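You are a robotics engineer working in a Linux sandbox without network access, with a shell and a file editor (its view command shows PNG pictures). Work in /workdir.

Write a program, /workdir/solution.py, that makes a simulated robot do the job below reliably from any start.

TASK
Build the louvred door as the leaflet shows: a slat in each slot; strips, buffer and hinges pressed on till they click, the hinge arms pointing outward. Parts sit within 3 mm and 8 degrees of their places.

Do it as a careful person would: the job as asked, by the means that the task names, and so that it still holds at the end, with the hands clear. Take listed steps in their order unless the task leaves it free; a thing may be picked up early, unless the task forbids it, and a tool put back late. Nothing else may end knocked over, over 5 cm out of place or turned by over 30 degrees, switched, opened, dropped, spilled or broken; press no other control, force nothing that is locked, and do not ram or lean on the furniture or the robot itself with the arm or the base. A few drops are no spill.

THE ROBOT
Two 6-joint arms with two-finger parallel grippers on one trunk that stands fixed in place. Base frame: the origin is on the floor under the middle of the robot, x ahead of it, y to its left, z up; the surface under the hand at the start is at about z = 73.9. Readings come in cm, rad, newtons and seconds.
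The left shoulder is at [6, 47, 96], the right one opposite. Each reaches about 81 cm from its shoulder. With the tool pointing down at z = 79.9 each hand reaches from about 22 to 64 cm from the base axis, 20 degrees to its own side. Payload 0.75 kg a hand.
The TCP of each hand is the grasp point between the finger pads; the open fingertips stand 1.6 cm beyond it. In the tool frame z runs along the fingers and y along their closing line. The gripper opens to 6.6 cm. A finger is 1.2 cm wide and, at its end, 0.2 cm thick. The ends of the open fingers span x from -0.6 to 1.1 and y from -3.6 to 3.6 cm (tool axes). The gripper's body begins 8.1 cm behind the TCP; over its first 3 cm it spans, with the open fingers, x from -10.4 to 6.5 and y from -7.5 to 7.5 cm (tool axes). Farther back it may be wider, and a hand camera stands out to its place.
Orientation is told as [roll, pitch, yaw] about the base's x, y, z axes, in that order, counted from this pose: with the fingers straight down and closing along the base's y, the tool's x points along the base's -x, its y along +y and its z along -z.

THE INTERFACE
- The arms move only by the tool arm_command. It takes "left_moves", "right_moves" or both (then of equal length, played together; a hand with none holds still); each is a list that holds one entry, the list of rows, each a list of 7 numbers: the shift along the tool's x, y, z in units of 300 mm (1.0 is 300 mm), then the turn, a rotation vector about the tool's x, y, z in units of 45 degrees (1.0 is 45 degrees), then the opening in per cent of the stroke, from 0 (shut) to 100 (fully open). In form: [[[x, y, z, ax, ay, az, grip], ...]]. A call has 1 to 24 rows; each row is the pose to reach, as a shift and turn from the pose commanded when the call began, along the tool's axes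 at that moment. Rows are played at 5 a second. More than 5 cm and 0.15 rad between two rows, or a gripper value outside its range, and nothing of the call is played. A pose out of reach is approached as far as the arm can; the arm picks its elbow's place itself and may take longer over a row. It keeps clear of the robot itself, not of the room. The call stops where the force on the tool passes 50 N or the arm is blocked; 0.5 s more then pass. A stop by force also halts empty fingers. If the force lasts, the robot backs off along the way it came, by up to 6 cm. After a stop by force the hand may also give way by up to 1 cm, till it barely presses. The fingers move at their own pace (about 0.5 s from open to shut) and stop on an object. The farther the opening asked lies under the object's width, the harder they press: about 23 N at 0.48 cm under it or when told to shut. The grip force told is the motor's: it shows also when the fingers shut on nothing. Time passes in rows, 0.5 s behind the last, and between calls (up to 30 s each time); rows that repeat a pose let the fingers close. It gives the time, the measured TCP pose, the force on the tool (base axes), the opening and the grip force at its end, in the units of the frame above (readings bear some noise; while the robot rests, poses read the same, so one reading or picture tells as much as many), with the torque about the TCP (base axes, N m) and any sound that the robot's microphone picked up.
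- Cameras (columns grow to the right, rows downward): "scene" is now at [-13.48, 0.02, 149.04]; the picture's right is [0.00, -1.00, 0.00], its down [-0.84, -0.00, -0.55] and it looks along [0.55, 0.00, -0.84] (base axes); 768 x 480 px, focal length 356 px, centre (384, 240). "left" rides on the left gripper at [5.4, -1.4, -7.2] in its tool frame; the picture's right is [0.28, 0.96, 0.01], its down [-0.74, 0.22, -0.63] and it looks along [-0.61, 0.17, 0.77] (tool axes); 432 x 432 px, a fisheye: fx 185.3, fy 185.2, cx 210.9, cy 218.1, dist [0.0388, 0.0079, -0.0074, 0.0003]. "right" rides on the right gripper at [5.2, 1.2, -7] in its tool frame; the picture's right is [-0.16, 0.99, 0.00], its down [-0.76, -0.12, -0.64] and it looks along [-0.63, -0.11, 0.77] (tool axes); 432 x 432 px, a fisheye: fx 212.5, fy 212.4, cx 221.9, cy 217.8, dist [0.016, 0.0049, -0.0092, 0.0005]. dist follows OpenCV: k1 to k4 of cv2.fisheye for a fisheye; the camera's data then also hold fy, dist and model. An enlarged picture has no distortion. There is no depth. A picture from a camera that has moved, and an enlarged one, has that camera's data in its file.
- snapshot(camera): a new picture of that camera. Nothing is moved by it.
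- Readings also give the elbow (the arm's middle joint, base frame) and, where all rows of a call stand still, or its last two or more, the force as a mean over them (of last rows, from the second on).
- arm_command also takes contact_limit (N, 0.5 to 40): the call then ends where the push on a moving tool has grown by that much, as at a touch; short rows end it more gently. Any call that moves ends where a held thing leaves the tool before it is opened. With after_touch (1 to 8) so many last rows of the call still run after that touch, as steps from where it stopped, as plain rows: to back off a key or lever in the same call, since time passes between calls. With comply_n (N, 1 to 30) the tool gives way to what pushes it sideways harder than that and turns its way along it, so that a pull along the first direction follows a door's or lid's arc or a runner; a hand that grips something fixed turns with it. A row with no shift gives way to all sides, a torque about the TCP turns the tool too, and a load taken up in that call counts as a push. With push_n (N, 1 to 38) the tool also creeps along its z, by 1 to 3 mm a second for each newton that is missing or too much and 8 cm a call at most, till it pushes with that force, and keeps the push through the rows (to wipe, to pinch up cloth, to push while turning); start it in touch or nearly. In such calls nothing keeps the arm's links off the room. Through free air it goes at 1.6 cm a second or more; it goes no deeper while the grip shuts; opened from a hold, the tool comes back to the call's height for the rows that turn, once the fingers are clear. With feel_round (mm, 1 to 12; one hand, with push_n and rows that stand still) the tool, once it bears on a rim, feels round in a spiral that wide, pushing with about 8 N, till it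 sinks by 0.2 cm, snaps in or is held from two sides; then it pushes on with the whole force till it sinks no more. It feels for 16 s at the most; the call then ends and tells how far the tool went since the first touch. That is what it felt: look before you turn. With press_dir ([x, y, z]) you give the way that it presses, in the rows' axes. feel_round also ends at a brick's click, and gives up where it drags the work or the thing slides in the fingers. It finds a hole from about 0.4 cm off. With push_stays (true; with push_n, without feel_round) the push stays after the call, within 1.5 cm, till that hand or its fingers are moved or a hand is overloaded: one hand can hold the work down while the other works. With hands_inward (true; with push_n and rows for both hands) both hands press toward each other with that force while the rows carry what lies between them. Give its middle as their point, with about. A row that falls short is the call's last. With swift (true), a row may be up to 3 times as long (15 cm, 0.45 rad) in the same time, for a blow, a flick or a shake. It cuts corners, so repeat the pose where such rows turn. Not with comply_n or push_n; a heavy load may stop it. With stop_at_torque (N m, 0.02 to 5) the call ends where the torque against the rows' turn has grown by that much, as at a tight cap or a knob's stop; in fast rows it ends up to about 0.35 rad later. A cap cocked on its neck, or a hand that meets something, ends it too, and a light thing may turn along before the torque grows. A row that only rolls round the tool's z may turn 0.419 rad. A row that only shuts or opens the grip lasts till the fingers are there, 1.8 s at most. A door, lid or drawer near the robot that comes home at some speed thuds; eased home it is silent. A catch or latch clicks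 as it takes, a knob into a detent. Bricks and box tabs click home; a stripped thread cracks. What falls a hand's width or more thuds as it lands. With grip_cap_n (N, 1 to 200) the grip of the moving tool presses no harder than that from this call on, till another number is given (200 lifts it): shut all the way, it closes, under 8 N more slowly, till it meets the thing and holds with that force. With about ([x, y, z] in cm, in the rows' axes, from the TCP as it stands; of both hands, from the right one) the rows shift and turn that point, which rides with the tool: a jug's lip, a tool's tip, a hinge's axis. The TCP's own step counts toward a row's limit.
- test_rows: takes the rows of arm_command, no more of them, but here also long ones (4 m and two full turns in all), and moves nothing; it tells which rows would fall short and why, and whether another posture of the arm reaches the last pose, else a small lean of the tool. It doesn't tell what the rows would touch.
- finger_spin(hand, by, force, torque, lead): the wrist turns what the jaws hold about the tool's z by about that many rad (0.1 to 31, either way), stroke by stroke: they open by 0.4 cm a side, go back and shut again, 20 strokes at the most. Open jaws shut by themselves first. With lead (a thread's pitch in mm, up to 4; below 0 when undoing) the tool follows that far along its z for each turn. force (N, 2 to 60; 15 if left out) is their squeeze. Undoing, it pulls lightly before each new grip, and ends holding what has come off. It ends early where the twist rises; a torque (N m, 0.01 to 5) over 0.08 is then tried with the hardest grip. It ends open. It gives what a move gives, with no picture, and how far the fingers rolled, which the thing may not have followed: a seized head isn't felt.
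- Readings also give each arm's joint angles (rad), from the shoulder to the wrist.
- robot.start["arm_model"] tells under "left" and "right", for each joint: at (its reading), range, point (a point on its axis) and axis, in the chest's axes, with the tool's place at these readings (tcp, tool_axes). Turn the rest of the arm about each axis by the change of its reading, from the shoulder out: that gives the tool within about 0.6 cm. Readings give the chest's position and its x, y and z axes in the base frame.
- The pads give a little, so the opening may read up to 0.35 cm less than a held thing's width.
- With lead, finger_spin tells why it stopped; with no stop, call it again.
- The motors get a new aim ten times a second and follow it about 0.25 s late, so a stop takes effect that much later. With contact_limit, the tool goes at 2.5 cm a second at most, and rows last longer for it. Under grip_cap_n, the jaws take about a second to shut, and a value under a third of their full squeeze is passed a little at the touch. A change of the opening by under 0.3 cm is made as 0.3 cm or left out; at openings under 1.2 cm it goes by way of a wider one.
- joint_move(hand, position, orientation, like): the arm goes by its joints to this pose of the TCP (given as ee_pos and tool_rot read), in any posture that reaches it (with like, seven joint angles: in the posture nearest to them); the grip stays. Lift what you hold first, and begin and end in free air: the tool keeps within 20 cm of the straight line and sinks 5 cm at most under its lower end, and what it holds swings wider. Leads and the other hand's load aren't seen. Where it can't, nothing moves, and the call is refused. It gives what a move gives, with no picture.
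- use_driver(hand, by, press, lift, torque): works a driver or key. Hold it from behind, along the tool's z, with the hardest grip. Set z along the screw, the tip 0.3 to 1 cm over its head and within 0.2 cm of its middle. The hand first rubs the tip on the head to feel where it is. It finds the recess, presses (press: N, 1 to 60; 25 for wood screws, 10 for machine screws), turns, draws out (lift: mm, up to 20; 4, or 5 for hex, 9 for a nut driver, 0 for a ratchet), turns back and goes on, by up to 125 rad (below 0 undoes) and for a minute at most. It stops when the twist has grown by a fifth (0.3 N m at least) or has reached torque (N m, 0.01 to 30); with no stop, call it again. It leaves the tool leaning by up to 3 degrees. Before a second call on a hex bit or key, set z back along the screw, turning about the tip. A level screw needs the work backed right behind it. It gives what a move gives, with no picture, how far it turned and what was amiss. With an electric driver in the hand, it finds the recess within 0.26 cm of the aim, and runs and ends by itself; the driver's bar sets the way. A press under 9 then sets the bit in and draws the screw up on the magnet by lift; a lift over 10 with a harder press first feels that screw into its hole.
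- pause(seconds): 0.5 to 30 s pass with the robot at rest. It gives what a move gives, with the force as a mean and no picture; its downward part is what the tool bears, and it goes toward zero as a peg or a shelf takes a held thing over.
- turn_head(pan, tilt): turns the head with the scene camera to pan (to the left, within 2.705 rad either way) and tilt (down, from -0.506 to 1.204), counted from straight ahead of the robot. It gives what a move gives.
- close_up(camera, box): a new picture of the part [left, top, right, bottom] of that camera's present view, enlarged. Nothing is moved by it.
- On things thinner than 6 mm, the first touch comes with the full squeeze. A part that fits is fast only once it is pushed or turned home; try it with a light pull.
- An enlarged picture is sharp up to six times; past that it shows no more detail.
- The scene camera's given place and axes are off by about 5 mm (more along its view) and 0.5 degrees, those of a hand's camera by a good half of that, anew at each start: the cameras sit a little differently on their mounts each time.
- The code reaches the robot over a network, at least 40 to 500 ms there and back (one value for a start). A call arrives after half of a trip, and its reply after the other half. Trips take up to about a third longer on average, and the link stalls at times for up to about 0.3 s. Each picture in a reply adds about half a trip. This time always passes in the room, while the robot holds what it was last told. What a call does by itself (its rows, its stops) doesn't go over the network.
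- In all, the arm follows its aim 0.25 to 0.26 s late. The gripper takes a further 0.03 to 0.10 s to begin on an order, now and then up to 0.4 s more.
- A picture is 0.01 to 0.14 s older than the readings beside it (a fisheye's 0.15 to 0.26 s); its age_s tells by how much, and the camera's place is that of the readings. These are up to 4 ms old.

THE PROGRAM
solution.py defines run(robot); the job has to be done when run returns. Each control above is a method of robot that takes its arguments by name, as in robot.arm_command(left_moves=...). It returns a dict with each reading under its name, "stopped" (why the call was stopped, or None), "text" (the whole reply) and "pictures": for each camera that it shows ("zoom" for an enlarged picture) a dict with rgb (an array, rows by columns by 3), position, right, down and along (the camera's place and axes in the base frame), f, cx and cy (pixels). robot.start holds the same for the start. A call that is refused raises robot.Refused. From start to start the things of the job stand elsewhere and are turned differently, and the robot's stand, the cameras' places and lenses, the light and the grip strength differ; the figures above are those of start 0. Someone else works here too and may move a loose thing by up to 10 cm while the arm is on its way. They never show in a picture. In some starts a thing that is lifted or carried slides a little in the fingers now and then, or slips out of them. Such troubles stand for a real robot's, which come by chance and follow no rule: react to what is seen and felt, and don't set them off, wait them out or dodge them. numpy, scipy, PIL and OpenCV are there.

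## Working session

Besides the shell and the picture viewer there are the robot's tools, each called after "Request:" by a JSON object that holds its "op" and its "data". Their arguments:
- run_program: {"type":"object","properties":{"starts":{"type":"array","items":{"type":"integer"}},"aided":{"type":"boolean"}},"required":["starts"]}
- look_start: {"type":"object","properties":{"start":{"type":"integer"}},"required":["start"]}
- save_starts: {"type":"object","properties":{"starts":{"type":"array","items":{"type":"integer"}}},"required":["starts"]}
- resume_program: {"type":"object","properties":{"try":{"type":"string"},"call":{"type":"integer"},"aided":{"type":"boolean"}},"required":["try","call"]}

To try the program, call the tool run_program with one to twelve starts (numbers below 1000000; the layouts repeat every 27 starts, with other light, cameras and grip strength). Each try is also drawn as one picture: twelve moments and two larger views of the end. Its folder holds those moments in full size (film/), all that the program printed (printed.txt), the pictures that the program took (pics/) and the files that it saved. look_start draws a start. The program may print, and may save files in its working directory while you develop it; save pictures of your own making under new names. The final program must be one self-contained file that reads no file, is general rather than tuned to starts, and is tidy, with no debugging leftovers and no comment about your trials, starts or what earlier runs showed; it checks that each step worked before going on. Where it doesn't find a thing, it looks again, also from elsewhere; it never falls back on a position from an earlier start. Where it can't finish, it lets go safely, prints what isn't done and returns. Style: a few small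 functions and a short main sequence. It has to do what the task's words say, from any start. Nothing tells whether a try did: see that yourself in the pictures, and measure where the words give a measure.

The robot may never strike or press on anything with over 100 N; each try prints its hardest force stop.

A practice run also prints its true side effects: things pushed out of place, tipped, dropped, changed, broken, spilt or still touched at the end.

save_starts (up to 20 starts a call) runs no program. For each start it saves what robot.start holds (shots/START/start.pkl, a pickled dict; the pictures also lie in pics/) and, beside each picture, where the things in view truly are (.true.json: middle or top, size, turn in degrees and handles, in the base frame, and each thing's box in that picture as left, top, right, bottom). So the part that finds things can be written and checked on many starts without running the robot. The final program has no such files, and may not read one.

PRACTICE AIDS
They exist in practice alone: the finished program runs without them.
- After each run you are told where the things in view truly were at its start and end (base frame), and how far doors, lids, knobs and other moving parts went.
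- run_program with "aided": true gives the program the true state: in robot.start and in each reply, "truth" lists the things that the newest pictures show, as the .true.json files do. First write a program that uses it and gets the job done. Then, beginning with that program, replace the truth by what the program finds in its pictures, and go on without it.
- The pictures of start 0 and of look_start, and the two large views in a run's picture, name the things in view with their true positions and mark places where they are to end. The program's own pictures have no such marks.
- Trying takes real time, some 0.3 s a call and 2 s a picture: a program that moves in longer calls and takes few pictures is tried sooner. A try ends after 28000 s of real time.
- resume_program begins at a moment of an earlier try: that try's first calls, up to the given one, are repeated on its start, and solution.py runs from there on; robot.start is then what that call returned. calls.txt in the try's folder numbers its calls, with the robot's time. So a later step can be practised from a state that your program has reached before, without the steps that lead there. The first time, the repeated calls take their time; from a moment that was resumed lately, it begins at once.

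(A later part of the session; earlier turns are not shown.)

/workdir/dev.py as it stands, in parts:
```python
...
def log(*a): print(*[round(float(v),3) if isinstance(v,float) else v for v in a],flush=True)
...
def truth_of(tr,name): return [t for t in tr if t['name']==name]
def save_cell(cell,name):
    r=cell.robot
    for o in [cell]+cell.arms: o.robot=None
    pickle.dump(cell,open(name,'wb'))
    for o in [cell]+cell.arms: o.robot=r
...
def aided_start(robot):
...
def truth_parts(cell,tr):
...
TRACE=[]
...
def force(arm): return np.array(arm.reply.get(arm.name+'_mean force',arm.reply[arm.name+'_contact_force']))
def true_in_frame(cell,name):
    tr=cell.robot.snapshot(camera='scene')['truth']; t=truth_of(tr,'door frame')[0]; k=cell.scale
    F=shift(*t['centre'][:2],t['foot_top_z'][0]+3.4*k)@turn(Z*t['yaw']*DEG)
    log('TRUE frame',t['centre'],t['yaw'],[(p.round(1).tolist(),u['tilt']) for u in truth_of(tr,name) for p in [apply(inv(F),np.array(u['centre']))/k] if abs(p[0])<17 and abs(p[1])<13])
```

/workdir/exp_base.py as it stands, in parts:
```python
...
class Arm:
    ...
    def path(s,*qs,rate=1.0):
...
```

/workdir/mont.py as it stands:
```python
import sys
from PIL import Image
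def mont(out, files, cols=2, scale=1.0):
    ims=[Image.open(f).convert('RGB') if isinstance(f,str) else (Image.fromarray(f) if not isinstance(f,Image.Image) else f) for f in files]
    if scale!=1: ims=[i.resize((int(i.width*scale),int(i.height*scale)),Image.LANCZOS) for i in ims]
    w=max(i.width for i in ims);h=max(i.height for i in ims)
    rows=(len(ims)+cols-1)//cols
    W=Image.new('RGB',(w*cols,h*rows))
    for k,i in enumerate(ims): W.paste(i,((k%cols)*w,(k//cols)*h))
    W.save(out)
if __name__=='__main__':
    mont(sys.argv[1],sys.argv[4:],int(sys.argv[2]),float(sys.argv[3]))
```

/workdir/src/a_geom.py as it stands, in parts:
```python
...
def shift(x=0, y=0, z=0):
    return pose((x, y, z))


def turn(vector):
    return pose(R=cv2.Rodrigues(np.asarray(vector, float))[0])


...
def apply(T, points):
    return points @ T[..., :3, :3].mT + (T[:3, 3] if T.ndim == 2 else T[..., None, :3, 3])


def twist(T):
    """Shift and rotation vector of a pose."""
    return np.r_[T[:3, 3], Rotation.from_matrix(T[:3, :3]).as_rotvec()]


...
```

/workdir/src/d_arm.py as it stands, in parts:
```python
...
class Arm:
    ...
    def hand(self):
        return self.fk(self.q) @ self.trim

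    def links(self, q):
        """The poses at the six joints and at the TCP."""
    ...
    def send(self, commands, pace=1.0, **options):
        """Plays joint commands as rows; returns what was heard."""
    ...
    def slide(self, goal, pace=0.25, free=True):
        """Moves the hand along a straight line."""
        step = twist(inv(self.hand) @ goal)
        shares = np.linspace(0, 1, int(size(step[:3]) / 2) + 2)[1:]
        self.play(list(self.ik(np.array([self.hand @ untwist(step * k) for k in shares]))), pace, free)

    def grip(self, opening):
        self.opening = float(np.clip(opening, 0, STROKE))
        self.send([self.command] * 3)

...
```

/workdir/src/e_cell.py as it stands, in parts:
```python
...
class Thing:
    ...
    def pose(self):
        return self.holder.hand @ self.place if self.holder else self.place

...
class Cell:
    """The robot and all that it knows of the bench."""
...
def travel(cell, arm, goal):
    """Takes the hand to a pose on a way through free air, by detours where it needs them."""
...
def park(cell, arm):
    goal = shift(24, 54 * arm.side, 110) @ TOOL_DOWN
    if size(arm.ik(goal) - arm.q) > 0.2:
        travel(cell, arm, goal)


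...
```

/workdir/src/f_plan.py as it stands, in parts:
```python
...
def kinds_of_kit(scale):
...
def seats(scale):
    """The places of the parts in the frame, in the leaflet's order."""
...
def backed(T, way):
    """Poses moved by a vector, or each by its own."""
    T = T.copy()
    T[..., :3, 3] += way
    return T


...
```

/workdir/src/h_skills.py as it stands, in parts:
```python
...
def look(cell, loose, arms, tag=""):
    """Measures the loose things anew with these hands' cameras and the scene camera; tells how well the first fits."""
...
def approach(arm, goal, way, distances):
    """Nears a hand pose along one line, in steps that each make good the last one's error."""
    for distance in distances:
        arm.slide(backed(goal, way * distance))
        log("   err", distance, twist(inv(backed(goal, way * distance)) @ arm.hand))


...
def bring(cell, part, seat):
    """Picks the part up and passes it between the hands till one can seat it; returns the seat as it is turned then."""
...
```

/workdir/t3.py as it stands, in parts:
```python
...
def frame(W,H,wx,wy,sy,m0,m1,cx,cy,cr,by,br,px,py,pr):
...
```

Request:
{"op": "run_program", "data": {"starts": [11], "aided": true}}

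```text
start 11: the program ran to its end; ended at 306 s after 215 calls; force stops 0; side effects: none; picture: runs/014_start11/film.png
truly, at the start (base frame, cm): door frame middle [40.0, 1.6, 75.6], turned -93.0 degrees; louvre slat middle [43.0, 47.3, 75.8], turned 67.0 degrees; louvre slat middle [41.9, 44.6, 75.8], turned 67.0 degrees; louvre slat middle [40.7, 41.8, 75.8], turned 67.0 degrees; louvre slat middle [39.5, 39.0, 75.8], turned 67.0 degrees; louvre slat middle [38.4, 36.3, 75.8], turned 67.0 degrees; louvre slat middle [37.2, 33.5, 75.8], turned 67.0 degrees; louvre slat middle [36.0, 30.7, 75.8], turned 67.0 degrees; louvre slat middle [34.9, 28.0, 75.8], turned 67.0 degrees; cover strip middle [44.7, -19.3, 74.2], turned 2.0 degrees; cover strip middle [51.7, -24.4, 74.2], turned -176.0 degrees; door hinge middle [37.5, -38.5, 75.4], turned -63.0 degrees; door hinge middle [63.3, -35.1, 75.4], turned -147.0 degrees; door buffer middle [24.5, -21.9, 74.2], turned -125.0 degrees; slat rack middle [38.9, 37.6, 74.4], turned -113.0 degrees; hinge holder middle [39.7, -32.8, 74.2], turned -90.0 degrees
truly, at the end (base frame, cm): door frame middle [40.0, 1.6, 75.6], turned -93.0 degrees; louvre slat middle [39.3, -8.9, 75.2], turned 87.0 degrees; louvre slat middle [39.5, -5.9, 75.2], turned 87.0 degrees; louvre slat middle [39.8, -2.9, 75.2], turned 87.0 degrees; louvre slat middle [39.6, 39.3, 75.8], turned -114.0 degrees; louvre slat middle [38.5, 36.5, 75.8], turned -114.0 degrees; louvre slat middle [37.3, 33.7, 75.8], turned -114.0 degrees; louvre slat middle [36.2, 31.0, 75.8], turned -114.0 degrees; louvre slat middle [35.0, 28.2, 75.8], turned -114.0 degrees; cover strip middle [44.7, -19.3, 74.2], turned 2.0 degrees;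 cover strip middle [51.7, -24.4, 74.2], turned -176.0 degrees; door hinge middle [37.5, -38.5, 75.4], turned -63.0 degrees; door hinge middle [63.3, -35.1, 75.4], turned -147.0 degrees; door buffer middle [24.5, -21.9, 74.2], turned -125.0 degrees; slat rack middle [39.1, 37.9, 74.4], turned -113.0 degrees; cupboard top middle [41.0, 70.6, 76.6], turned 173.0 degrees
   -0.     0.   ]
rel [-0.066  0.08   4.085  0.002 -0.     0.003] [-6.97 -6.36  4.84]
rel 3.2 [ 0.038 -0.09   3.161  0.     0.002  0.001] [-7.5 -6.4  6.4]
rel 2.4 [ 0.083 -0.202  2.367  0.002  0.005 -0.005] [-7.4 -7.2  5.3]
rel 1.5 [ 0.133 -0.18   1.423 -0.003 -0.001  0.002] [-6.3 -7.2  5.5]
look in {(0, 0): '61/66', (0, 1): '232/261', (1, 0): '75/77', (1, 1): '310/326'} [-0.032 -0.    -0.014 -0.002  0.     0.002] [-0.008  0.002 -0.006 -0.    -0.    -0.001]
TRUE frame [40.0, 1.6, 75.6] -93.0 [([10.5, -0.1, -1.6], 55), ([7.5, -0.1, -1.6], 55)]
pick left w0.6 at [0.  2.5 0.8] z[ 0.  0. -1.] x[-0. -1. -0.]
look pick {(0, 0): '65/75', (1, 0): '73/81'} [-0.372  0.671 -0.062  0.004  0.004  0.011]
   err 2 [-0.14   0.317 -0.076  0.002 -0.005 -0.004]
   err 0.4 [ 0.076 -0.015  0.108 -0.005 -0.003  0.006]
   err 0 [-0.157 -0.078 -0.057  0.001 -0.002  0.001]
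closed 0.51 0.6
look lifted {(0, 0): '64/67', (1, 0): '99/103'} [ 0.113 -0.013 -0.016 -0.008 -0.005  0.003]
swap w0.6 at [0.  0.  0.8] z[ 0.  0. -1.] x[-0. -1. -0.]
look meet {(0, 0): '62/68', (1, 0): '86/109', (2, 0): '108/115'} [ 0.038  0.005  0.084  0.011  0.002 -0.001]
   err 2 [-0.311  0.075 -0.022 -0.003 -0.005  0.01 ]
   err 0.4 [ 0.099 -0.049  0.072  0.008  0.004  0.002]
   err 0 [ 0.027  0.11   0.006  0.     0.002 -0.006]
closed 0.51 0.6
look taken {(0, 0): '104/118', (1, 0): '54/69', (2, 0): '107/116'} [ 0.064  0.01   0.036 -0.004  0.002 -0.003]
   err 5.5 [-0.116 -0.02  -0.05   0.001 -0.003  0.003]
look hover {(0, 0): '62/67', (0, 1): '275/313', (1, 0): '91/94', (1, 1): '273/288'} [-0.097  0.001 -0.081  0.001 -0.002  0.004] [ 0.015  0.002 -0.011 -0.     0.     0.   ]
   err 4.6 [-0.072  0.03  -0.055  0.001 -0.003  0.003]
   err 4.1 [ 0.112  0.136  0.064 -0.    -0.001  0.002]
look near {(0, 0): '62/67', (0, 1): '267/300', (1, 0): '89/93', (1, 1): '281/296'} [-0.014 -0.001  0.013  0.002  0.     0.   ] [-0.006  0.001  0.004 -0.    -0.    -0.   ]
rel [-0.094 -0.022  3.948  0.001 -0.002 -0.001] [-8.94 -7.68  4.77]
rel 3.2 [-0.012 -0.039  3.209 -0.001 -0.    -0.003] [-8.2 -8.   4.2]
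rel 2.4 [ 0.001  0.069  2.404  0.001 -0.001 -0.002] [-7.2 -9.5  5.2]
rel 1.5 [ 0.129 -0.032  1.424 -0.001 -0.001 -0.   ] [-7.9 -7.3  6. ]
look in {(0, 0): '60/65', (0, 1): '211/240', (1, 0): '72/74', (1, 1): '345/363'} [-0.012  0.001 -0.017 -0.001  0.    -0.001] [-0.011  0.002  0.011  0.    -0.    -0.   ]
TRUE frame [40.0, 1.6, 75.6] -93.0 [([10.5, -0.1, -1.6], 55), ([7.5, -0.1, -1.6], 55), ([4.5, 0.0, -1.6], 55)]
189.519 9.338
```

```bash
cd /workdir && grep -v "learn\|err" runs/014_start11/printed.txt | sed -n 3,20p | cut -c1-200; cd runs/014_start11; python3 ../../mont.py ../../v/a.png 2 0.44 f00[1-4]*.jpg f00[67]*.jpg
```

```text
pick left w0.6 at [0.  2.5 0.8] z[ 0.  0. -1.] x[-0. -1. -0.]
look pick {(0, 0): '65/71', (1, 0): '72/76'} [-0.448  0.477 -0.034  0.009  0.003  0.008]
closed 0.51 0.6
look lifted {(0, 0): '62/67', (1, 0): '107/112'} [ 0.044 -0.02   0.037  0.001  0.003 -0.001]
swap w0.6 at [0.  0.  0.8] z[ 0.  0. -1.] x[-0. -1. -0.]
look meet {(0, 0): '56/69', (1, 0): '95/109', (2, 0): '69/71'} [ 0.067  0.013  0.064  0.005 -0.004  0.001]
closed 0.49 0.6
look taken {(0, 0): '95/118', (1, 0): '64/70', (2, 0): '58/61'} [ 0.27   0.013 -0.003 -0.005 -0.    -0.   ]
look hover {(0, 0): '62/71', (0, 1): '331/370', (1, 0): '103/107', (1, 1): '236/252'} [ 0.028 -0.002 -0.001  0.005  0.004  0.002] [ 0.012 -0.001 -0.007  0.001  0.     0.   ]
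look near {(0, 0): '63/70', (0, 1): '300/342', (1, 0): '104/107', (1, 1): '239/257'} [-0.014  0.001  0.    -0.    -0.    -0.   ] [-0.007 -0.001  0.005  0.    -0.     0.   ]
rel [-0.012 -0.013  4.029  0.001  0.003 -0.002] [-7.01 -5.76  4.68]
rel 3.2 [ 0.052 -0.137  3.238 -0.     0.003 -0.005] [-7.5 -6.   5.6]
rel 2.4 [ 0.002 -0.047  2.457  0.001  0.004 -0.004] [-7.3 -7.4  5.1]
rel 1.5 [ 0.088 -0.063  1.539  0.001  0.003 -0.004] [-7.9 -5.8  6.2]
look in {(0, 0): '59/66', (0, 1): '243/273', (1, 0): '85/87', (1, 1): '303/320'} [-0.021 -0.003 -0.014 -0.005  0.001 -0.001] [-0.006  0.001  0.007 -0.    -0.    -0.   ]
TRUE frame [40.0, 1.6, 75.6] -93.0 [([10.5, -0.1, -1.6], 55)]
pick left w0.6 at [0.  2.5 0.8] z[ 0.  0. -1.] x[-0. -1. -0.]
look pick {(0, 0): '66/74', (1, 0): '77/81'} [-0.423  0.654 -0.023  0.009  0.     0.01 ]
```

View /workdir/v/a.png

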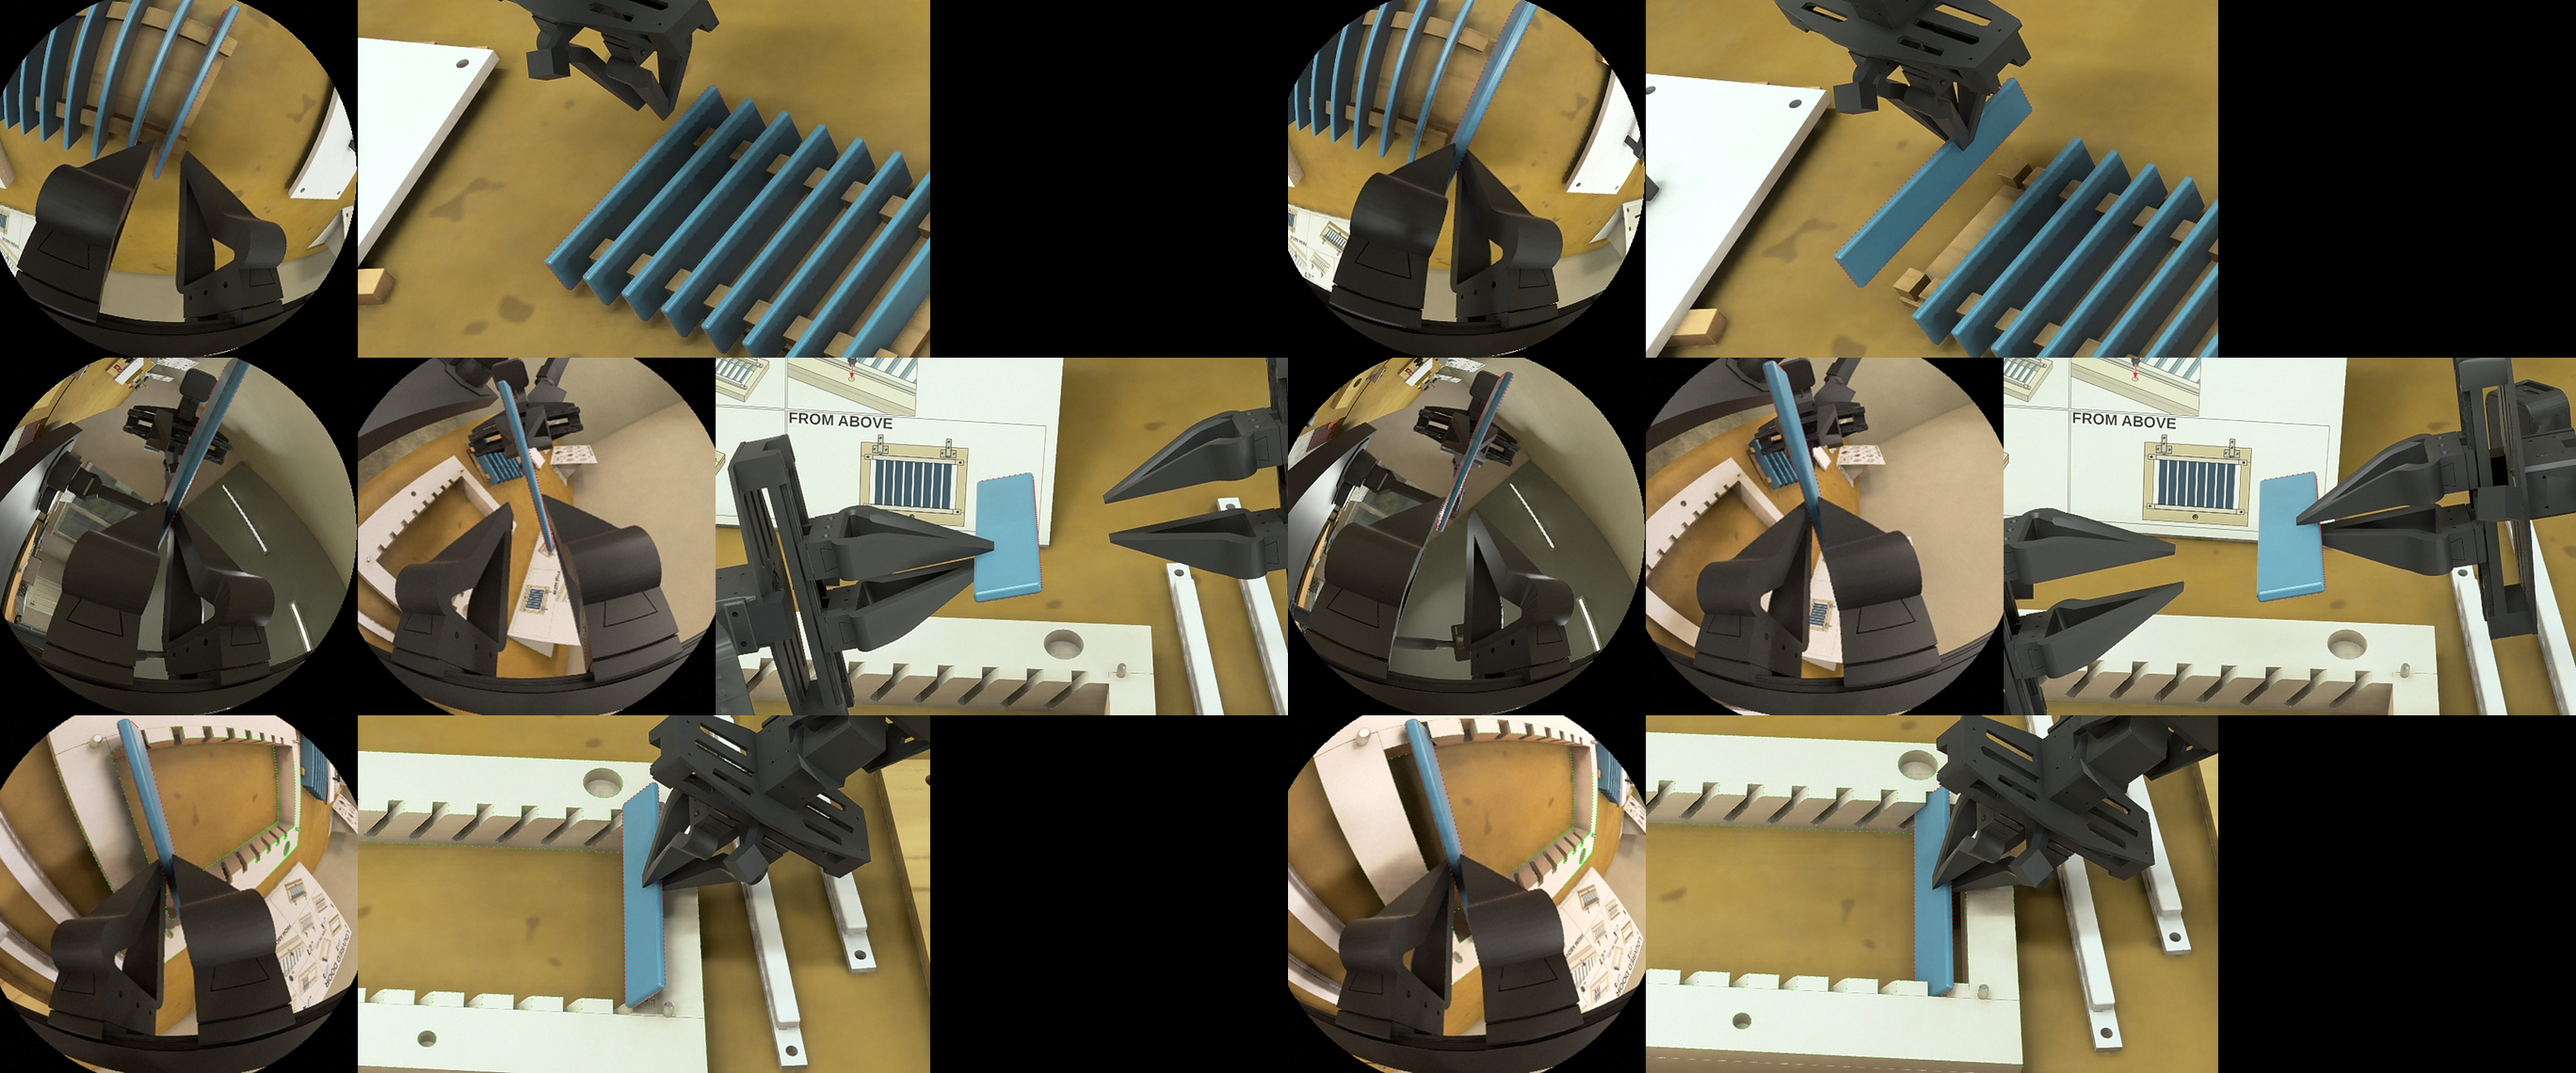

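```bash
cd /workdir && cat > solution.py <<'EOF'
import sys; sys.path.insert(0,'/workdir')
from dev import *
def run(robot):
    t=time.time()
    cell=aided_start(robot)
    cell.kinds=kinds_of_kit(cell.scale); cell.parts=truth_parts(cell,cell.truth)
    d=cell.frame.pose[:3,3]-np.r_[truth_of(cell.truth,'door frame')[0]['centre'][:2],truth_of(cell.truth,'door frame')[0]['foot_top_z'][0]+3.4*cell.scale]
    for p in cell.parts+cell.fixtures[1:]: p.place=pose(d)@p.place
    arm=cell.arms[1]; arm.grip(0)
    tip=apply(cell.frame.pose,np.array([5,-10.3,0]))
    az=np.arctan2(*(tip-arm.shoulder)[1::-1])
    H=pose(tip)@turn(Z*(az+.7))@turn(-Y*.5)@TOOL_DOWN@pose(-TIP)
    travel(cell,arm,backed(H,4*Z)); approach(arm,H,Z,(2,.5)); arm.slide(backed(H,-1.8*Z),free=False)
    c=arm.command.copy(); n=len(TRACE)
    for j in range(6):
        for k in (1,-1): arm.send([c+k*.015*np.eye(6)[j]]*3)
    pickle.dump((TRACE[n:],arm.links(arm.q)),open('stiff.pkl','wb'))
    arm.slide(backed(H,4*Z)); park(cell,arm)
    slats=[p for p in cell.parts if p.kind.name=='slat']
    for part,(name,seat) in zip(slats,seats(cell.scale)):
        turned=bring(cell,part,seat); arm=part.holder
        goal=lambda:cell.frame.pose@turned@inv(part.place)
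        way=(cell.frame.pose@seat)[:3,2]
        travel(cell,arm,backed(goal(),way*6.5))
        approach(arm,goal(),way,(5,))
        look(cell,{part:HELD_PLAY/2,cell.frame:FRAME_PLAY},[arm],'hover')
        approach(arm,goal(),way,(4.4,3.9))
        rel=lambda:twist(inv(cell.frame.pose@seat)@part.pose@inv(turned)@seat)
        log('rel',rel(),force(arm))
        for d in (2.6,1.6):
            arm.slide(backed(goal(),way*d),free=False); log('rel',d,rel(),force(arm))
        arm.grip(arm.width+.8)
        arm.slide(arm.hand@shift(z=-4))
        part.holder,part.place=None,cell.frame.pose@seat
        true_in_frame(cell,'louvre slat')
    for arm in cell.arms: park(cell,arm)
    true_in_frame(cell,'louvre slat')
    save_cell(cell,'cell.pkl'); log(time.time()-t,time.process_time())
EOF
```

```text
(no output)
```

Request:
{"op": "run_program", "data": {"starts": [11,4], "aided": true}}

```text
start 11: the program ran to its end; ended at 681 s after 443 calls; force stops 0; side effects: none; picture: runs/015_start11/film.png
truly, at the start (base frame, cm): door frame middle [40.0, 1.6, 75.6], turned -93.0 degrees; louvre slat middle [43.0, 47.3, 75.8], turned 67.0 degrees; louvre slat middle [41.9, 44.6, 75.8], turned 67.0 degrees; louvre slat middle [40.7, 41.8, 75.8], turned 67.0 degrees; louvre slat middle [39.5, 39.0, 75.8], turned 67.0 degrees; louvre slat middle [38.4, 36.3, 75.8], turned 67.0 degrees; louvre slat middle [37.2, 33.5, 75.8], turned 67.0 degrees; louvre slat middle [36.0, 30.7, 75.8], turned 67.0 degrees; louvre slat middle [34.9, 28.0, 75.8], turned 67.0 degrees; cover strip middle [44.7, -19.3, 74.2], turned 2.0 degrees; cover strip middle [51.7, -24.4, 74.2], turned -176.0 degrees; door hinge middle [37.5, -38.5, 75.4], turned -63.0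 degrees; door hinge middle [63.3, -35.1, 75.4], turned -147.0 degrees; door buffer middle [24.5, -21.9, 74.2], turned -125.0 degrees; slat rack middle [38.9, 37.6, 74.4], turned -113.0 degrees; hinge holder middle [39.7, -32.8, 74.2], turned -90.0 degrees
truly, at the end (base frame, cm): door frame middle [40.7, 2.2, 75.6], turned -97.0 degrees; louvre slat middle [39.5, -8.3, 75.2], turned 83.0 degrees; louvre slat middle [39.8, -5.3, 75.2], turned 83.0 degrees; louvre slat middle [40.2, -2.4, 75.2], turned 83.0 degrees; louvre slat middle [40.5, 0.6, 75.2], turned 83.0 degrees; louvre slat middle [41.0, 3.6, 75.2], turned 83.0 degrees; louvre slat middle [41.5, 5.8, 76.4], turned 59.0 degrees; louvre slat middle [41.6, 9.6, 75.2], turned 83.0 degrees; louvre slat middle [42.1, 12.5, 75.2], turned -97.0 degrees; cover strip middle [44.7, -19.3, 74.2], turned 2.0 degrees; cover strip middle [51.7, -24.4, 74.2], turned -176.0 degrees; door hinge middle [37.5, -38.5, 75.4], turned -63.0 degrees; door hinge middle [63.3, -35.1, 75.4], turned -147.0 degrees; door buffer middle [24.5, -21.9, 74.2], turned -125.0 degrees; slat rack middle [38.8, 37.5, 74.4], turned -113.0 degrees; cupboard top middle [41.0, 70.6, 76.6], turned 173.0 degrees
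8  0.082 -0.087 -0.003 -0.002  0.005]
   err 0.4 [-0.163 -0.16   0.071  0.001 -0.002 -0.006]
   err 0 [ 0.146  0.184 -0.023 -0.003  0.002  0.004]
closed 0.51 0.6
look taken {(0, 0): '102/109', (1, 0): '57/66', (2, 0): '108/115'} [-0.174  0.     0.015 -0.003 -0.004 -0.001]
   err 5 [ 0.02  -0.035  0.019 -0.001 -0.002  0.005]
look hover {(0, 0): '61/66', (0, 1): '130/154', (1, 0): '83/87', (1, 1): '305/323'} [-0.02  -0.003 -0.027  0.005  0.002  0.002] [ 0.009  0.003 -0.009  0.     0.001 -0.   ]
   err 4.4 [ 0.034  0.133  0.057 -0.    -0.001  0.002]
   err 3.9 [-0.119  0.058 -0.026 -0.003 -0.001 -0.002]
rel [ 0.063 -0.122  3.926 -0.001 -0.003  0.002] [-12.  -13.9   3.5]
rel 2.6 [-0.042  0.165  2.57   0.004 -0.001 -0.001] [-12.4 -15.9   3.4]
rel 1.6 [-0.134  0.087  1.59   0.003 -0.001  0.002] [-13.1 -16.4   3.6]
TRUE frame [40.7, 2.1, 75.6] -97.0 [([10.5, 0.1, -1.6], 55), ([7.5, 0.0, -1.6], 55), ([4.5, 0.1, -1.6], 55), ([1.5, -0.0, -1.6], 55), ([-1.5, 0.1, -1.6], 55), ([-3.8, 0.3, -0.4], 128), ([-7.6, -0.0, -1.6], 125)]
pick left w0.6 at [ 0.  -2.5  0.8] z[ 0.  -0.3 -1. ] x[-0.  -1.   0.3]
look pick {(0, 0): '58/70', (1, 0): '65/70'} [-0.082 -0.226 -0.001  0.001  0.003  0.01 ]
   err 2 [-0.04  -0.051  0.015  0.004  0.012  0.   ]
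   err 0.4 [-0.117 -0.091 -0.02  -0.002 -0.002 -0.002]
   err 0 [-0.048  0.005  0.06  -0.001 -0.007  0.002]
closed 0.49 0.6
look lifted {(0, 0): '41/44', (1, 0): '63/68'} [ 0.061 -0.009  0.007  0.005 -0.004  0.002]
   err 5 [ 0.173 -0.087  0.211  0.003 -0.004  0.001]
look hover {(0, 0): '38/43', (0, 1): '155/170', (1, 0): '66/69', (1, 1): '159/171'} [-0.054  0.    -0.017  0.007  0.006 -0.004] [ 0.017  0.05   0.006  0.    -0.    -0.001]
   err 4.4 [-0.277  0.242  0.293  0.002  0.    -0.003]
   err 3.9 [-0.011  0.06   0.066 -0.001 -0.003  0.005]
rel [ 0.047  0.001  3.84  -0.003  0.001 -0.005] [ 13.8 -22.6  -6.5]
rel 2.6 [ 0.059 -0.057  2.72   0.004 -0.002 -0.004] [ 13.3 -21.6  -6.3]
rel 1.6 [ 0.038 -0.122  1.62   0.003 -0.004 -0.004] [ 12.6 -20.1  -7.1]
TRUE frame [40.7, 2.2, 75.6] -97.0 [([10.6, 0.1, -1.6], 55), ([7.6, 0.0, -1.6], 55), ([4.6, 0.1, -1.6], 55), ([1.6, -0.0, -1.6], 55), ([-1.4, 0.1, -1.6], 55), ([-3.7, 0.4, -0.4], 128), ([-7.5, -0.0, -1.6], 125), ([-10.4, 0.1, -1.6], 125)]
TRUE frame [40.7, 2.2, 75.6] -97.0 [([10.6, 0.1, -1.6], 55), ([7.6, 0.0, -1.6], 55), ([4.6, 0.1, -1.6], 55), ([1.6, -0.0, -1.6], 55), ([-1.4, 0.1, -1.6], 55), ([-3.7, 0.4, -0.4], 128), ([-7.5, -0.0, -1.6], 125), ([-10.4, 0.1, -1.6], 125)]
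482.435 16.402

start 4: the program ran to its end; ended at 618 s after 375 calls; force stops 0; side effects: none; picture: runs/015_start4/film.png
truly, at the start (base frame, cm): door frame middle [41.4, -1.5, 77.1], turned 7.0 degrees; louvre slat middle [23.5, 42.1, 77.3], turned 101.0 degrees; louvre slat middle [25.4, 40.0, 77.3], turned 101.0 degrees; louvre slat middle [27.4, 37.8, 77.3], turned 101.0 degrees; louvre slat middle [29.3, 35.7, 77.3], turned 101.0 degrees; louvre slat middle [31.3, 33.5, 77.3], turned 101.0 degrees; louvre slat middle [33.2, 31.4, 77.3], turned 101.0 degrees; louvre slat middle [35.2, 29.2, 77.3], turned 101.0 degrees; louvre slat middle [37.1, 27.1, 77.3], turned 101.0 degrees; cover strip middle [43.3, -21.1, 75.7], turned 12.0 degrees; cover strip middle [45.1, -28.9, 75.7], turned -172.0 degrees; door hinge middle [64.9, -23.2, 76.9], turned -87.0 degrees; door hinge middle [40.2, -46.4, 76.9], turned 109.0 degrees; door buffer middle [67.9, -38.5, 75.7], turned -17.0 degrees; hinge holder middle [46.8, -36.2, 75.8], turned -79.0 degrees; slat rack middle [30.3, 34.6, 75.9], turned -48.0 degrees
truly, at the end (base frame, cm): door frame middle [41.6, -1.2, 77.1], turned 7.0 degrees; louvre slat middle [51.7, 0.2, 76.7], turned -173.0 degrees; louvre slat middle [48.8, -0.2, 76.7], turned -173.0 degrees; louvre slat middle [46.0, -0.7, 76.7], turned -173.0 degrees; louvre slat middle [43.1, -1.0, 76.7], turned -173.0 degrees; louvre slat middle [40.2, -1.3, 76.7], turned 7.0 degrees; louvre slat middle [37.3, -1.6, 76.7], turned 7.0 degrees; louvre slat middle [34.4, -2.1, 76.7], turned 7.0 degrees; louvre slat middle [31.5, -2.5, 76.7], turned 7.0 degrees; cover strip middle [43.3, -21.1, 75.7], turned 12.0 degrees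; cover strip middle [45.1, -28.9, 75.7], turned -172.0 degrees; door hinge middle [64.9, -23.2, 76.9], turned -87.0 degrees; door hinge middle [40.2, -46.4, 76.9], turned 109.0 degrees; board rest middle [29.7, 61.0, 75.6], turned -93.0 degrees; cupboard top middle [32.9, 66.6, 78.1], turned -180.0 degrees; corner post middle [14.3, 79.0, 82.7], turned -75.0 degrees
4]
   err 2 [-0.08   0.048  0.062 -0.     0.003  0.011]
   err 0.4 [ 0.209 -0.035  0.112  0.001  0.002 -0.006]
   err 0 [ 0.055 -0.127 -0.12  -0.     0.005 -0.002]
closed 0.47 0.6
look lifted {(0, 0): '73/111', (1, 0): '95/103'} [-0.114  0.008  0.223 -0.004  0.019 -0.004]
   err 5 [-0.167 -0.394  0.354 -0.002 -0.003  0.006]
look hover {(0, 0): '62/114', (0, 1): '135/164', (1, 0): '90/115', (1, 1): '312/365'} [ 0.096 -0.008 -0.104 -0.001 -0.08   0.002] [-0.01  -0.02   0.001 -0.     0.     0.001]
   err 4.4 [-0.273 -0.22  -0.036 -0.003 -0.006 -0.011]
   err 3.9 [ 0.03   0.097 -0.033  0.001  0.004 -0.002]
rel [-0.092 -0.029  3.953 -0.004 -0.     0.002] [ 17.7 -15.1  -6.8]
rel 2.6 [-0.023 -0.073  2.868 -0.004 -0.009 -0.01 ] [ 5.3 -3.2  2. ]
rel 1.6 [-0.051 -0.164  2.045 -0.002 -0.012 -0.009] [ 3.5 -1.7  3. ]
TRUE frame [41.6, -1.1, 77.1] 7.0 [([10.5, 0.1, -1.6], 125), ([7.5, 0.0, -1.6], 125), ([4.6, -0.1, -1.6], 125), ([1.5, -0.1, -1.6], 125), ([-1.5, -0.0, -1.6], 125), ([-4.5, 0.0, -1.6], 125), ([-7.5, -0.0, -1.6], 55)]
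pick left w0.6 at [0.  0.  0.8] z[ 0.  -0.3 -1. ] x[-0.  -1.   0.3]
look pick {(0, 0): '85/122', (1, 0): '93/104'} [ 0.362 -0.035 -0.058 -0.003  0.007  0.003]
   err 2 [ 0.102  0.069 -0.094 -0.001 -0.     0.003]
   err 0.4 [ 0.045  0.099  0.061 -0.003 -0.001  0.   ]
   err 0 [-0.014 -0.049 -0.124 -0.002  0.001 -0.004]
closed 0.47 0.6
look lifted {(0, 0): '66/114', (1, 0): '74/83'} [-0.019  0.007  0.222 -0.003  0.027 -0.005]
   err 5 [-0.243 -0.392  0.434 -0.007 -0.006 -0.006]
look hover {(0, 0): '98/122', (0, 1): '131/161', (1, 0): '90/115', (1, 1): '322/384'} [ 0.108  0.016 -0.217 -0.047 -0.022 -0.017] [ 0.016 -0.015  0.001 -0.    -0.001  0.001]
   err 4.4 [-0.105  0.122 -0.031  0.007 -0.006  0.001]
   err 3.9 [ 0.157  0.165 -0.32  -0.001  0.007 -0.002]
rel [-0.184 -0.085  4.245 -0.007  0.002  0.001] [-7.   8.2  4.2]
rel 2.6 [-0.112 -0.143  2.977 -0.006 -0.003 -0.004] [ 1.3 -0.5  4. ]
rel 1.6 [-0.091 -0.145  2.052 -0.004 -0.004 -0.006] [ 0.7 -0.2  3.7]
TRUE frame [41.6, -1.2, 77.1] 7.0 [([10.5, 0.2, -1.6], 125), ([7.5, 0.1, -1.6], 125), ([4.6, -0.0, -1.6], 125), ([1.6, 0.0, -1.6], 125), ([-1.4, 0.1, -1.6], 125), ([-4.5, 0.1, -1.6], 125), ([-7.5, -0.0, -1.6], 55), ([-10.5, -0.1, -1.6], 55)]
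TRUE frame [41.6, -1.2, 77.1] 7.0 [([10.5, 0.2, -1.6], 125), ([7.5, 0.1, -1.6], 125), ([4.6, -0.0, -1.6], 125), ([1.6, 0.0, -1.6], 125), ([-1.4, 0.1, -1.6], 125), ([-4.5, 0.1, -1.6], 125), ([-7.5, -0.0, -1.6], 55), ([-10.5, -0.1, -1.6], 55)]
424.076 13.782
```

```bash
cd /workdir && grep "TRUE" runs/015_start11/printed.txt | cut -c1-40; grep "^rel\|hover" runs/015_start11/printed.txt | sed -n 17,24p | cut -c1-200; grep "^swap\|^pick\|closed" runs/015_start4/printed.txt | head -8; cat > t9.py <<'EOF'
from dev import *
for s in (11,4):
    tr,L=pickle.load(open(f'runs/015_start{s}/stiff.pkl','rb'))
    J=np.array([np.r_[np.cross(T[:3,:3]@a,(L[-1]-T)[:3,3]/100),T[:3,:3]@a] for T,a in zip(L,AXES)])
    tau=np.array([J@np.r_[t[3],t[4]] for t in tr]); lag=np.array([t[1]-t[2] for t in tr])
    for j in range(6):
        p=np.polyfit(lag[:,j],tau[:,j],1); print(j,p,np.std(tau[:,j]-np.polyval(p,lag[:,j])).round(3),np.ptp(lag[:,j]).round(3))
    print(np.array([t[3] for t in tr]).T)
EOF
python3 t9.py; cd runs/015_start4; ls *.jpg | tr '\n' ' '; python3 ../../mont.py ../../v/a.png 2 0.36 f005*.jpg $(ls f*hover.jpg | tail -1)
```

```text
TRUE frame [40.6, 2.0, 75.6] -97.0 [([10
TRUE frame [40.6, 2.0, 75.6] -97.0 [([10
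TRUE frame [40.6, 2.0, 75.6] -97.0 [([10
TRUE frame [40.6, 2.0, 75.6] -97.0 [([10
TRUE frame [40.7, 2.1, 75.6] -97.0 [([10
TRUE frame [40.7, 2.1, 75.6] -97.0 [([10
TRUE frame [40.7, 2.1, 75.6] -97.0 [([10
TRUE frame [40.7, 2.2, 75.6] -97.0 [([10
TRUE frame [40.7, 2.2, 75.6] -97.0 [([10
look hover {(0, 0): '66/70', (0, 1): '188/214', (1, 0): '88/93', (1, 1): '369/389'} [-0.023  0.001 -0.008 -0.002  0.003 -0.001] [ 0.003  0.     0.001  0.     0.    -0.   ]
rel [ 0.177 -0.111  3.827 -0.002 -0.005 -0.003] [ -9.4 -11.2   4.2]
rel 2.6 [-0.041  0.075  2.535  0.003  0.003  0.004] [-4.8 -5.6  4.7]
rel 1.6 [-0.035  0.069  1.607  0.002  0.002  0.007] [ -9.3 -10.3   4.6]
look hover {(0, 0): '61/66', (0, 1): '145/172', (1, 0): '84/89', (1, 1): '347/366'} [-0.118  0.002  0.256  0.01   0.     0.003] [ 0.093  0.105 -0.003 -0.    -0.     0.002]
rel [ 0.011  0.068  3.967  0.003 -0.005 -0.004] [-11.8 -12.9   3.7]
rel 2.6 [-0.176  0.111  2.7   -0.001  0.007  0.009] [ -8.9 -10.4   4.9]
rel 1.6 [-0.167 -0.087  1.655 -0.003  0.006  0.01 ] [-11.4 -13.7   5.5]
pick left w0.6 at [0.  2.4 0.8] z[ 0.  -0.3 -1. ] x[-0.  -1.   0.3]
closed 0.47 0.6
swap w3.1 at [0.2 0.  0. ] z[ 1.  -0.3 -0. ] x[-0.3 -1.  -0. ]
closed 2.98 3.1
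pick left w0.6 at [0.  2.4 0.8] z[ 0.  -0.3 -1. ] x[-0.  -1.   0.3]
closed 0.47 0.6
swap w3.1 at [0.2 0.  0. ] z[ 1.  -0.3 -0. ] x[-0.3 -1.  -0. ]
closed 2.98 3.1
0 [-62.29    0.176] 0.527 0.03
1 [-165.226   -6.058] 0.917 0.03
2 [-303.7     -2.146] 1.162 0.017
3 [-19.603   0.594] 0.272 0.024
4 [-90.258   0.486] 0.895 0.02
5 [-3.779  0.05 ] 0.107 0.019
[[ -5.65 -10.26  -8.37  -1.84   4.17  -7.32   0.42   1.09  -2.59   0.61  -0.56  -0.28]
 [-12.44 -10.89 -12.63  -2.96   4.95 -10.8   -1.72   0.58  -2.56   0.05   0.07   0.62]
 [ 23.76  23.43  29.43  15.56  22.32  21.1   19.79  18.68  16.58  20.93  17.81  17.75]]
0 [-93.176   0.225] 0.59 0.03
1 [-177.564   -6.631] 1.102 0.03
2 [-238.581   -2.138] 1.437 0.02
3 [-6.223  0.821] 0.232 0.016
4 [-70.586   0.112] 0.929 0.02
5 [-8.964  0.002] 0.074 0.014
[[  2.29 -10.08 -13.31  -0.78   3.16 -11.62   4.26  -4.48  -2.12  -0.87   0.19  -1.25]
 [ -2.72  -5.56  -9.63  -1.37  -0.03  -8.28   0.74  -2.5   -0.9   -2.41  -0.85  -1.59]
 [ 21.21  19.92  28.24  15.4   22.77  18.83  19.69  19.26  16.17  20.9   19.08  18.41]]
f001_pick.jpg f002_lifted.jpg f003_meet.jpg f004_taken.jpg f005_hover.jpg f006_pick.jpg f007_lifted.jpg f008_meet.jpg f009_taken.jpg f010_hover.jpg f011_pick.jpg f012_lifted.jpg f013_meet.jpg f014_taken.jpg f015_hover.jpg f016_pick.jpg f017_lifted.jpg f018_meet.jpg f019_taken.jpg f020_hover.jpg f021_pick.jpg f022_lifted.jpg f023_hover.jpg f024_pick.jpg f025_lifted.jpg f026_hover.jpg f027_pick.jpg f028_lifted.jpg f029_hover.jpg f030_pick.jpg f031_lifted.jpg f032_hover.jpg 
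```

View /workdir/v/a.png

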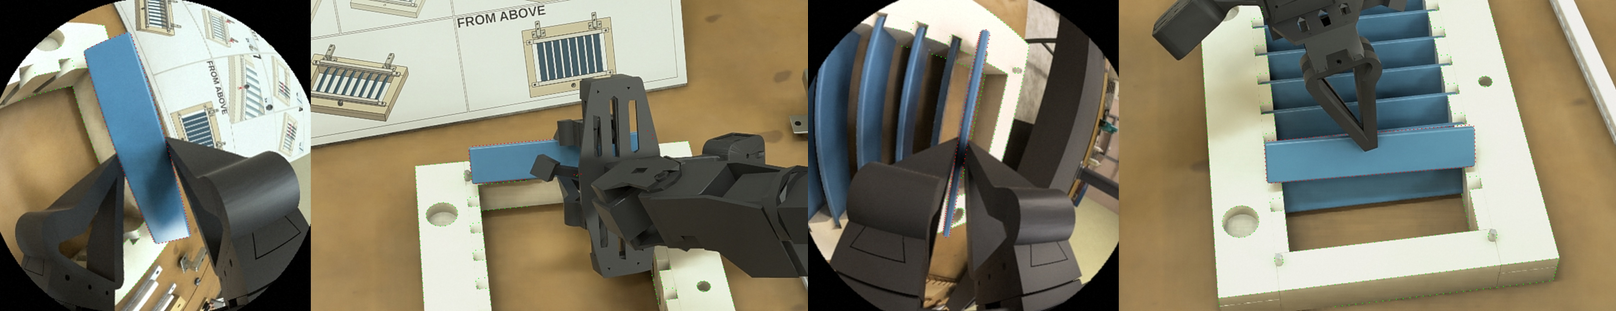

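```bash
cd /workdir
cp solution.py exp_slats.py; cat > solution.py <<'EOF'
import sys; sys.path.insert(0,'/workdir')
from dev import *
K=np.array([80,170,260,40,80,10.])
def run(robot):
    cell=Cell(robot); out=[]
    for arm in cell.arms: park(cell,arm)
    arm=cell.arms[1]; arm.grip(0)
    for tip,a,b in (((42,-57,74),0,0),((56,-52,74),1.2,.6),((50,-55,74),0,.6)):
        H=pose(tip)@turn(Z*a)@turn(-Y*b)@TOOL_DOWN@pose(-TIP)
        travel(cell,arm,backed(H,5*Z)); arm.slide(backed(H,2.5*Z))
        for i in range(10):
            z=arm.hand[2,3]; c=arm.command.copy(); arm.slide(backed(arm.hand,-.5*Z),free=False)
            if z-arm.hand[2,3]<.2: break
        c=arm.command.copy(); n=len(TRACE); L=arm.links(arm.q)
        J=np.array([np.r_[np.cross(T[:3,:3]@a,(L[-1]-T)[:3,3]/100),T[:3,:3]@a] for T,a in zip(L,AXES)])
        for F in [(0,0,-f) for f in (0,5,10,15,20,25)]+[(x,y,-25) for x,y in ((5,0),(10,0),(0,0),(-10,0),(0,0),(0,5),(0,10),(0,0),(0,-10),(0,0))]+[(0,0,-f) for f in (15,5,0)]:
            arm.send([c+J[:,:3]@F/K]*3,.3)
        out.append((TRACE[n:],J))
        arm.slide(backed(H,5*Z))
    pickle.dump(out,open('stiff.pkl','wb'))
EOF
cat > t9.py <<'EOF'
from dev import *
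im=np.full((500,1500,3),255,np.uint8)
for n,s in enumerate((0,11)):
  for (tr,J),col in zip(pickle.load(open(f'runs/016_start{s}/stiff.pkl','rb')),((255,0,0),(0,160,0),(0,0,255))):
    tau=-np.array([J@np.r_[t[3],t[4]] for t in tr]); lag=np.array([t[1]-t[2] for t in tr])
    print([(round(np.polyfit(lag[:,j],tau[:,j],1)[0]),round(float(np.ptp(lag[:,j])),3)) for j in range(6)])
    print(np.array([t[3] for t in tr]).T.round())
    for j in range(6):
        cv2.polylines(im,[np.c_[125+250*j+lag[:,j]*1100,160+250*n-tau[:,j]*(14,7,10,25,20,50)[j]].astype(np.int32)],False,col)
mont('v/a.png',[im],1)
EOF
```

```text
(no output)
```

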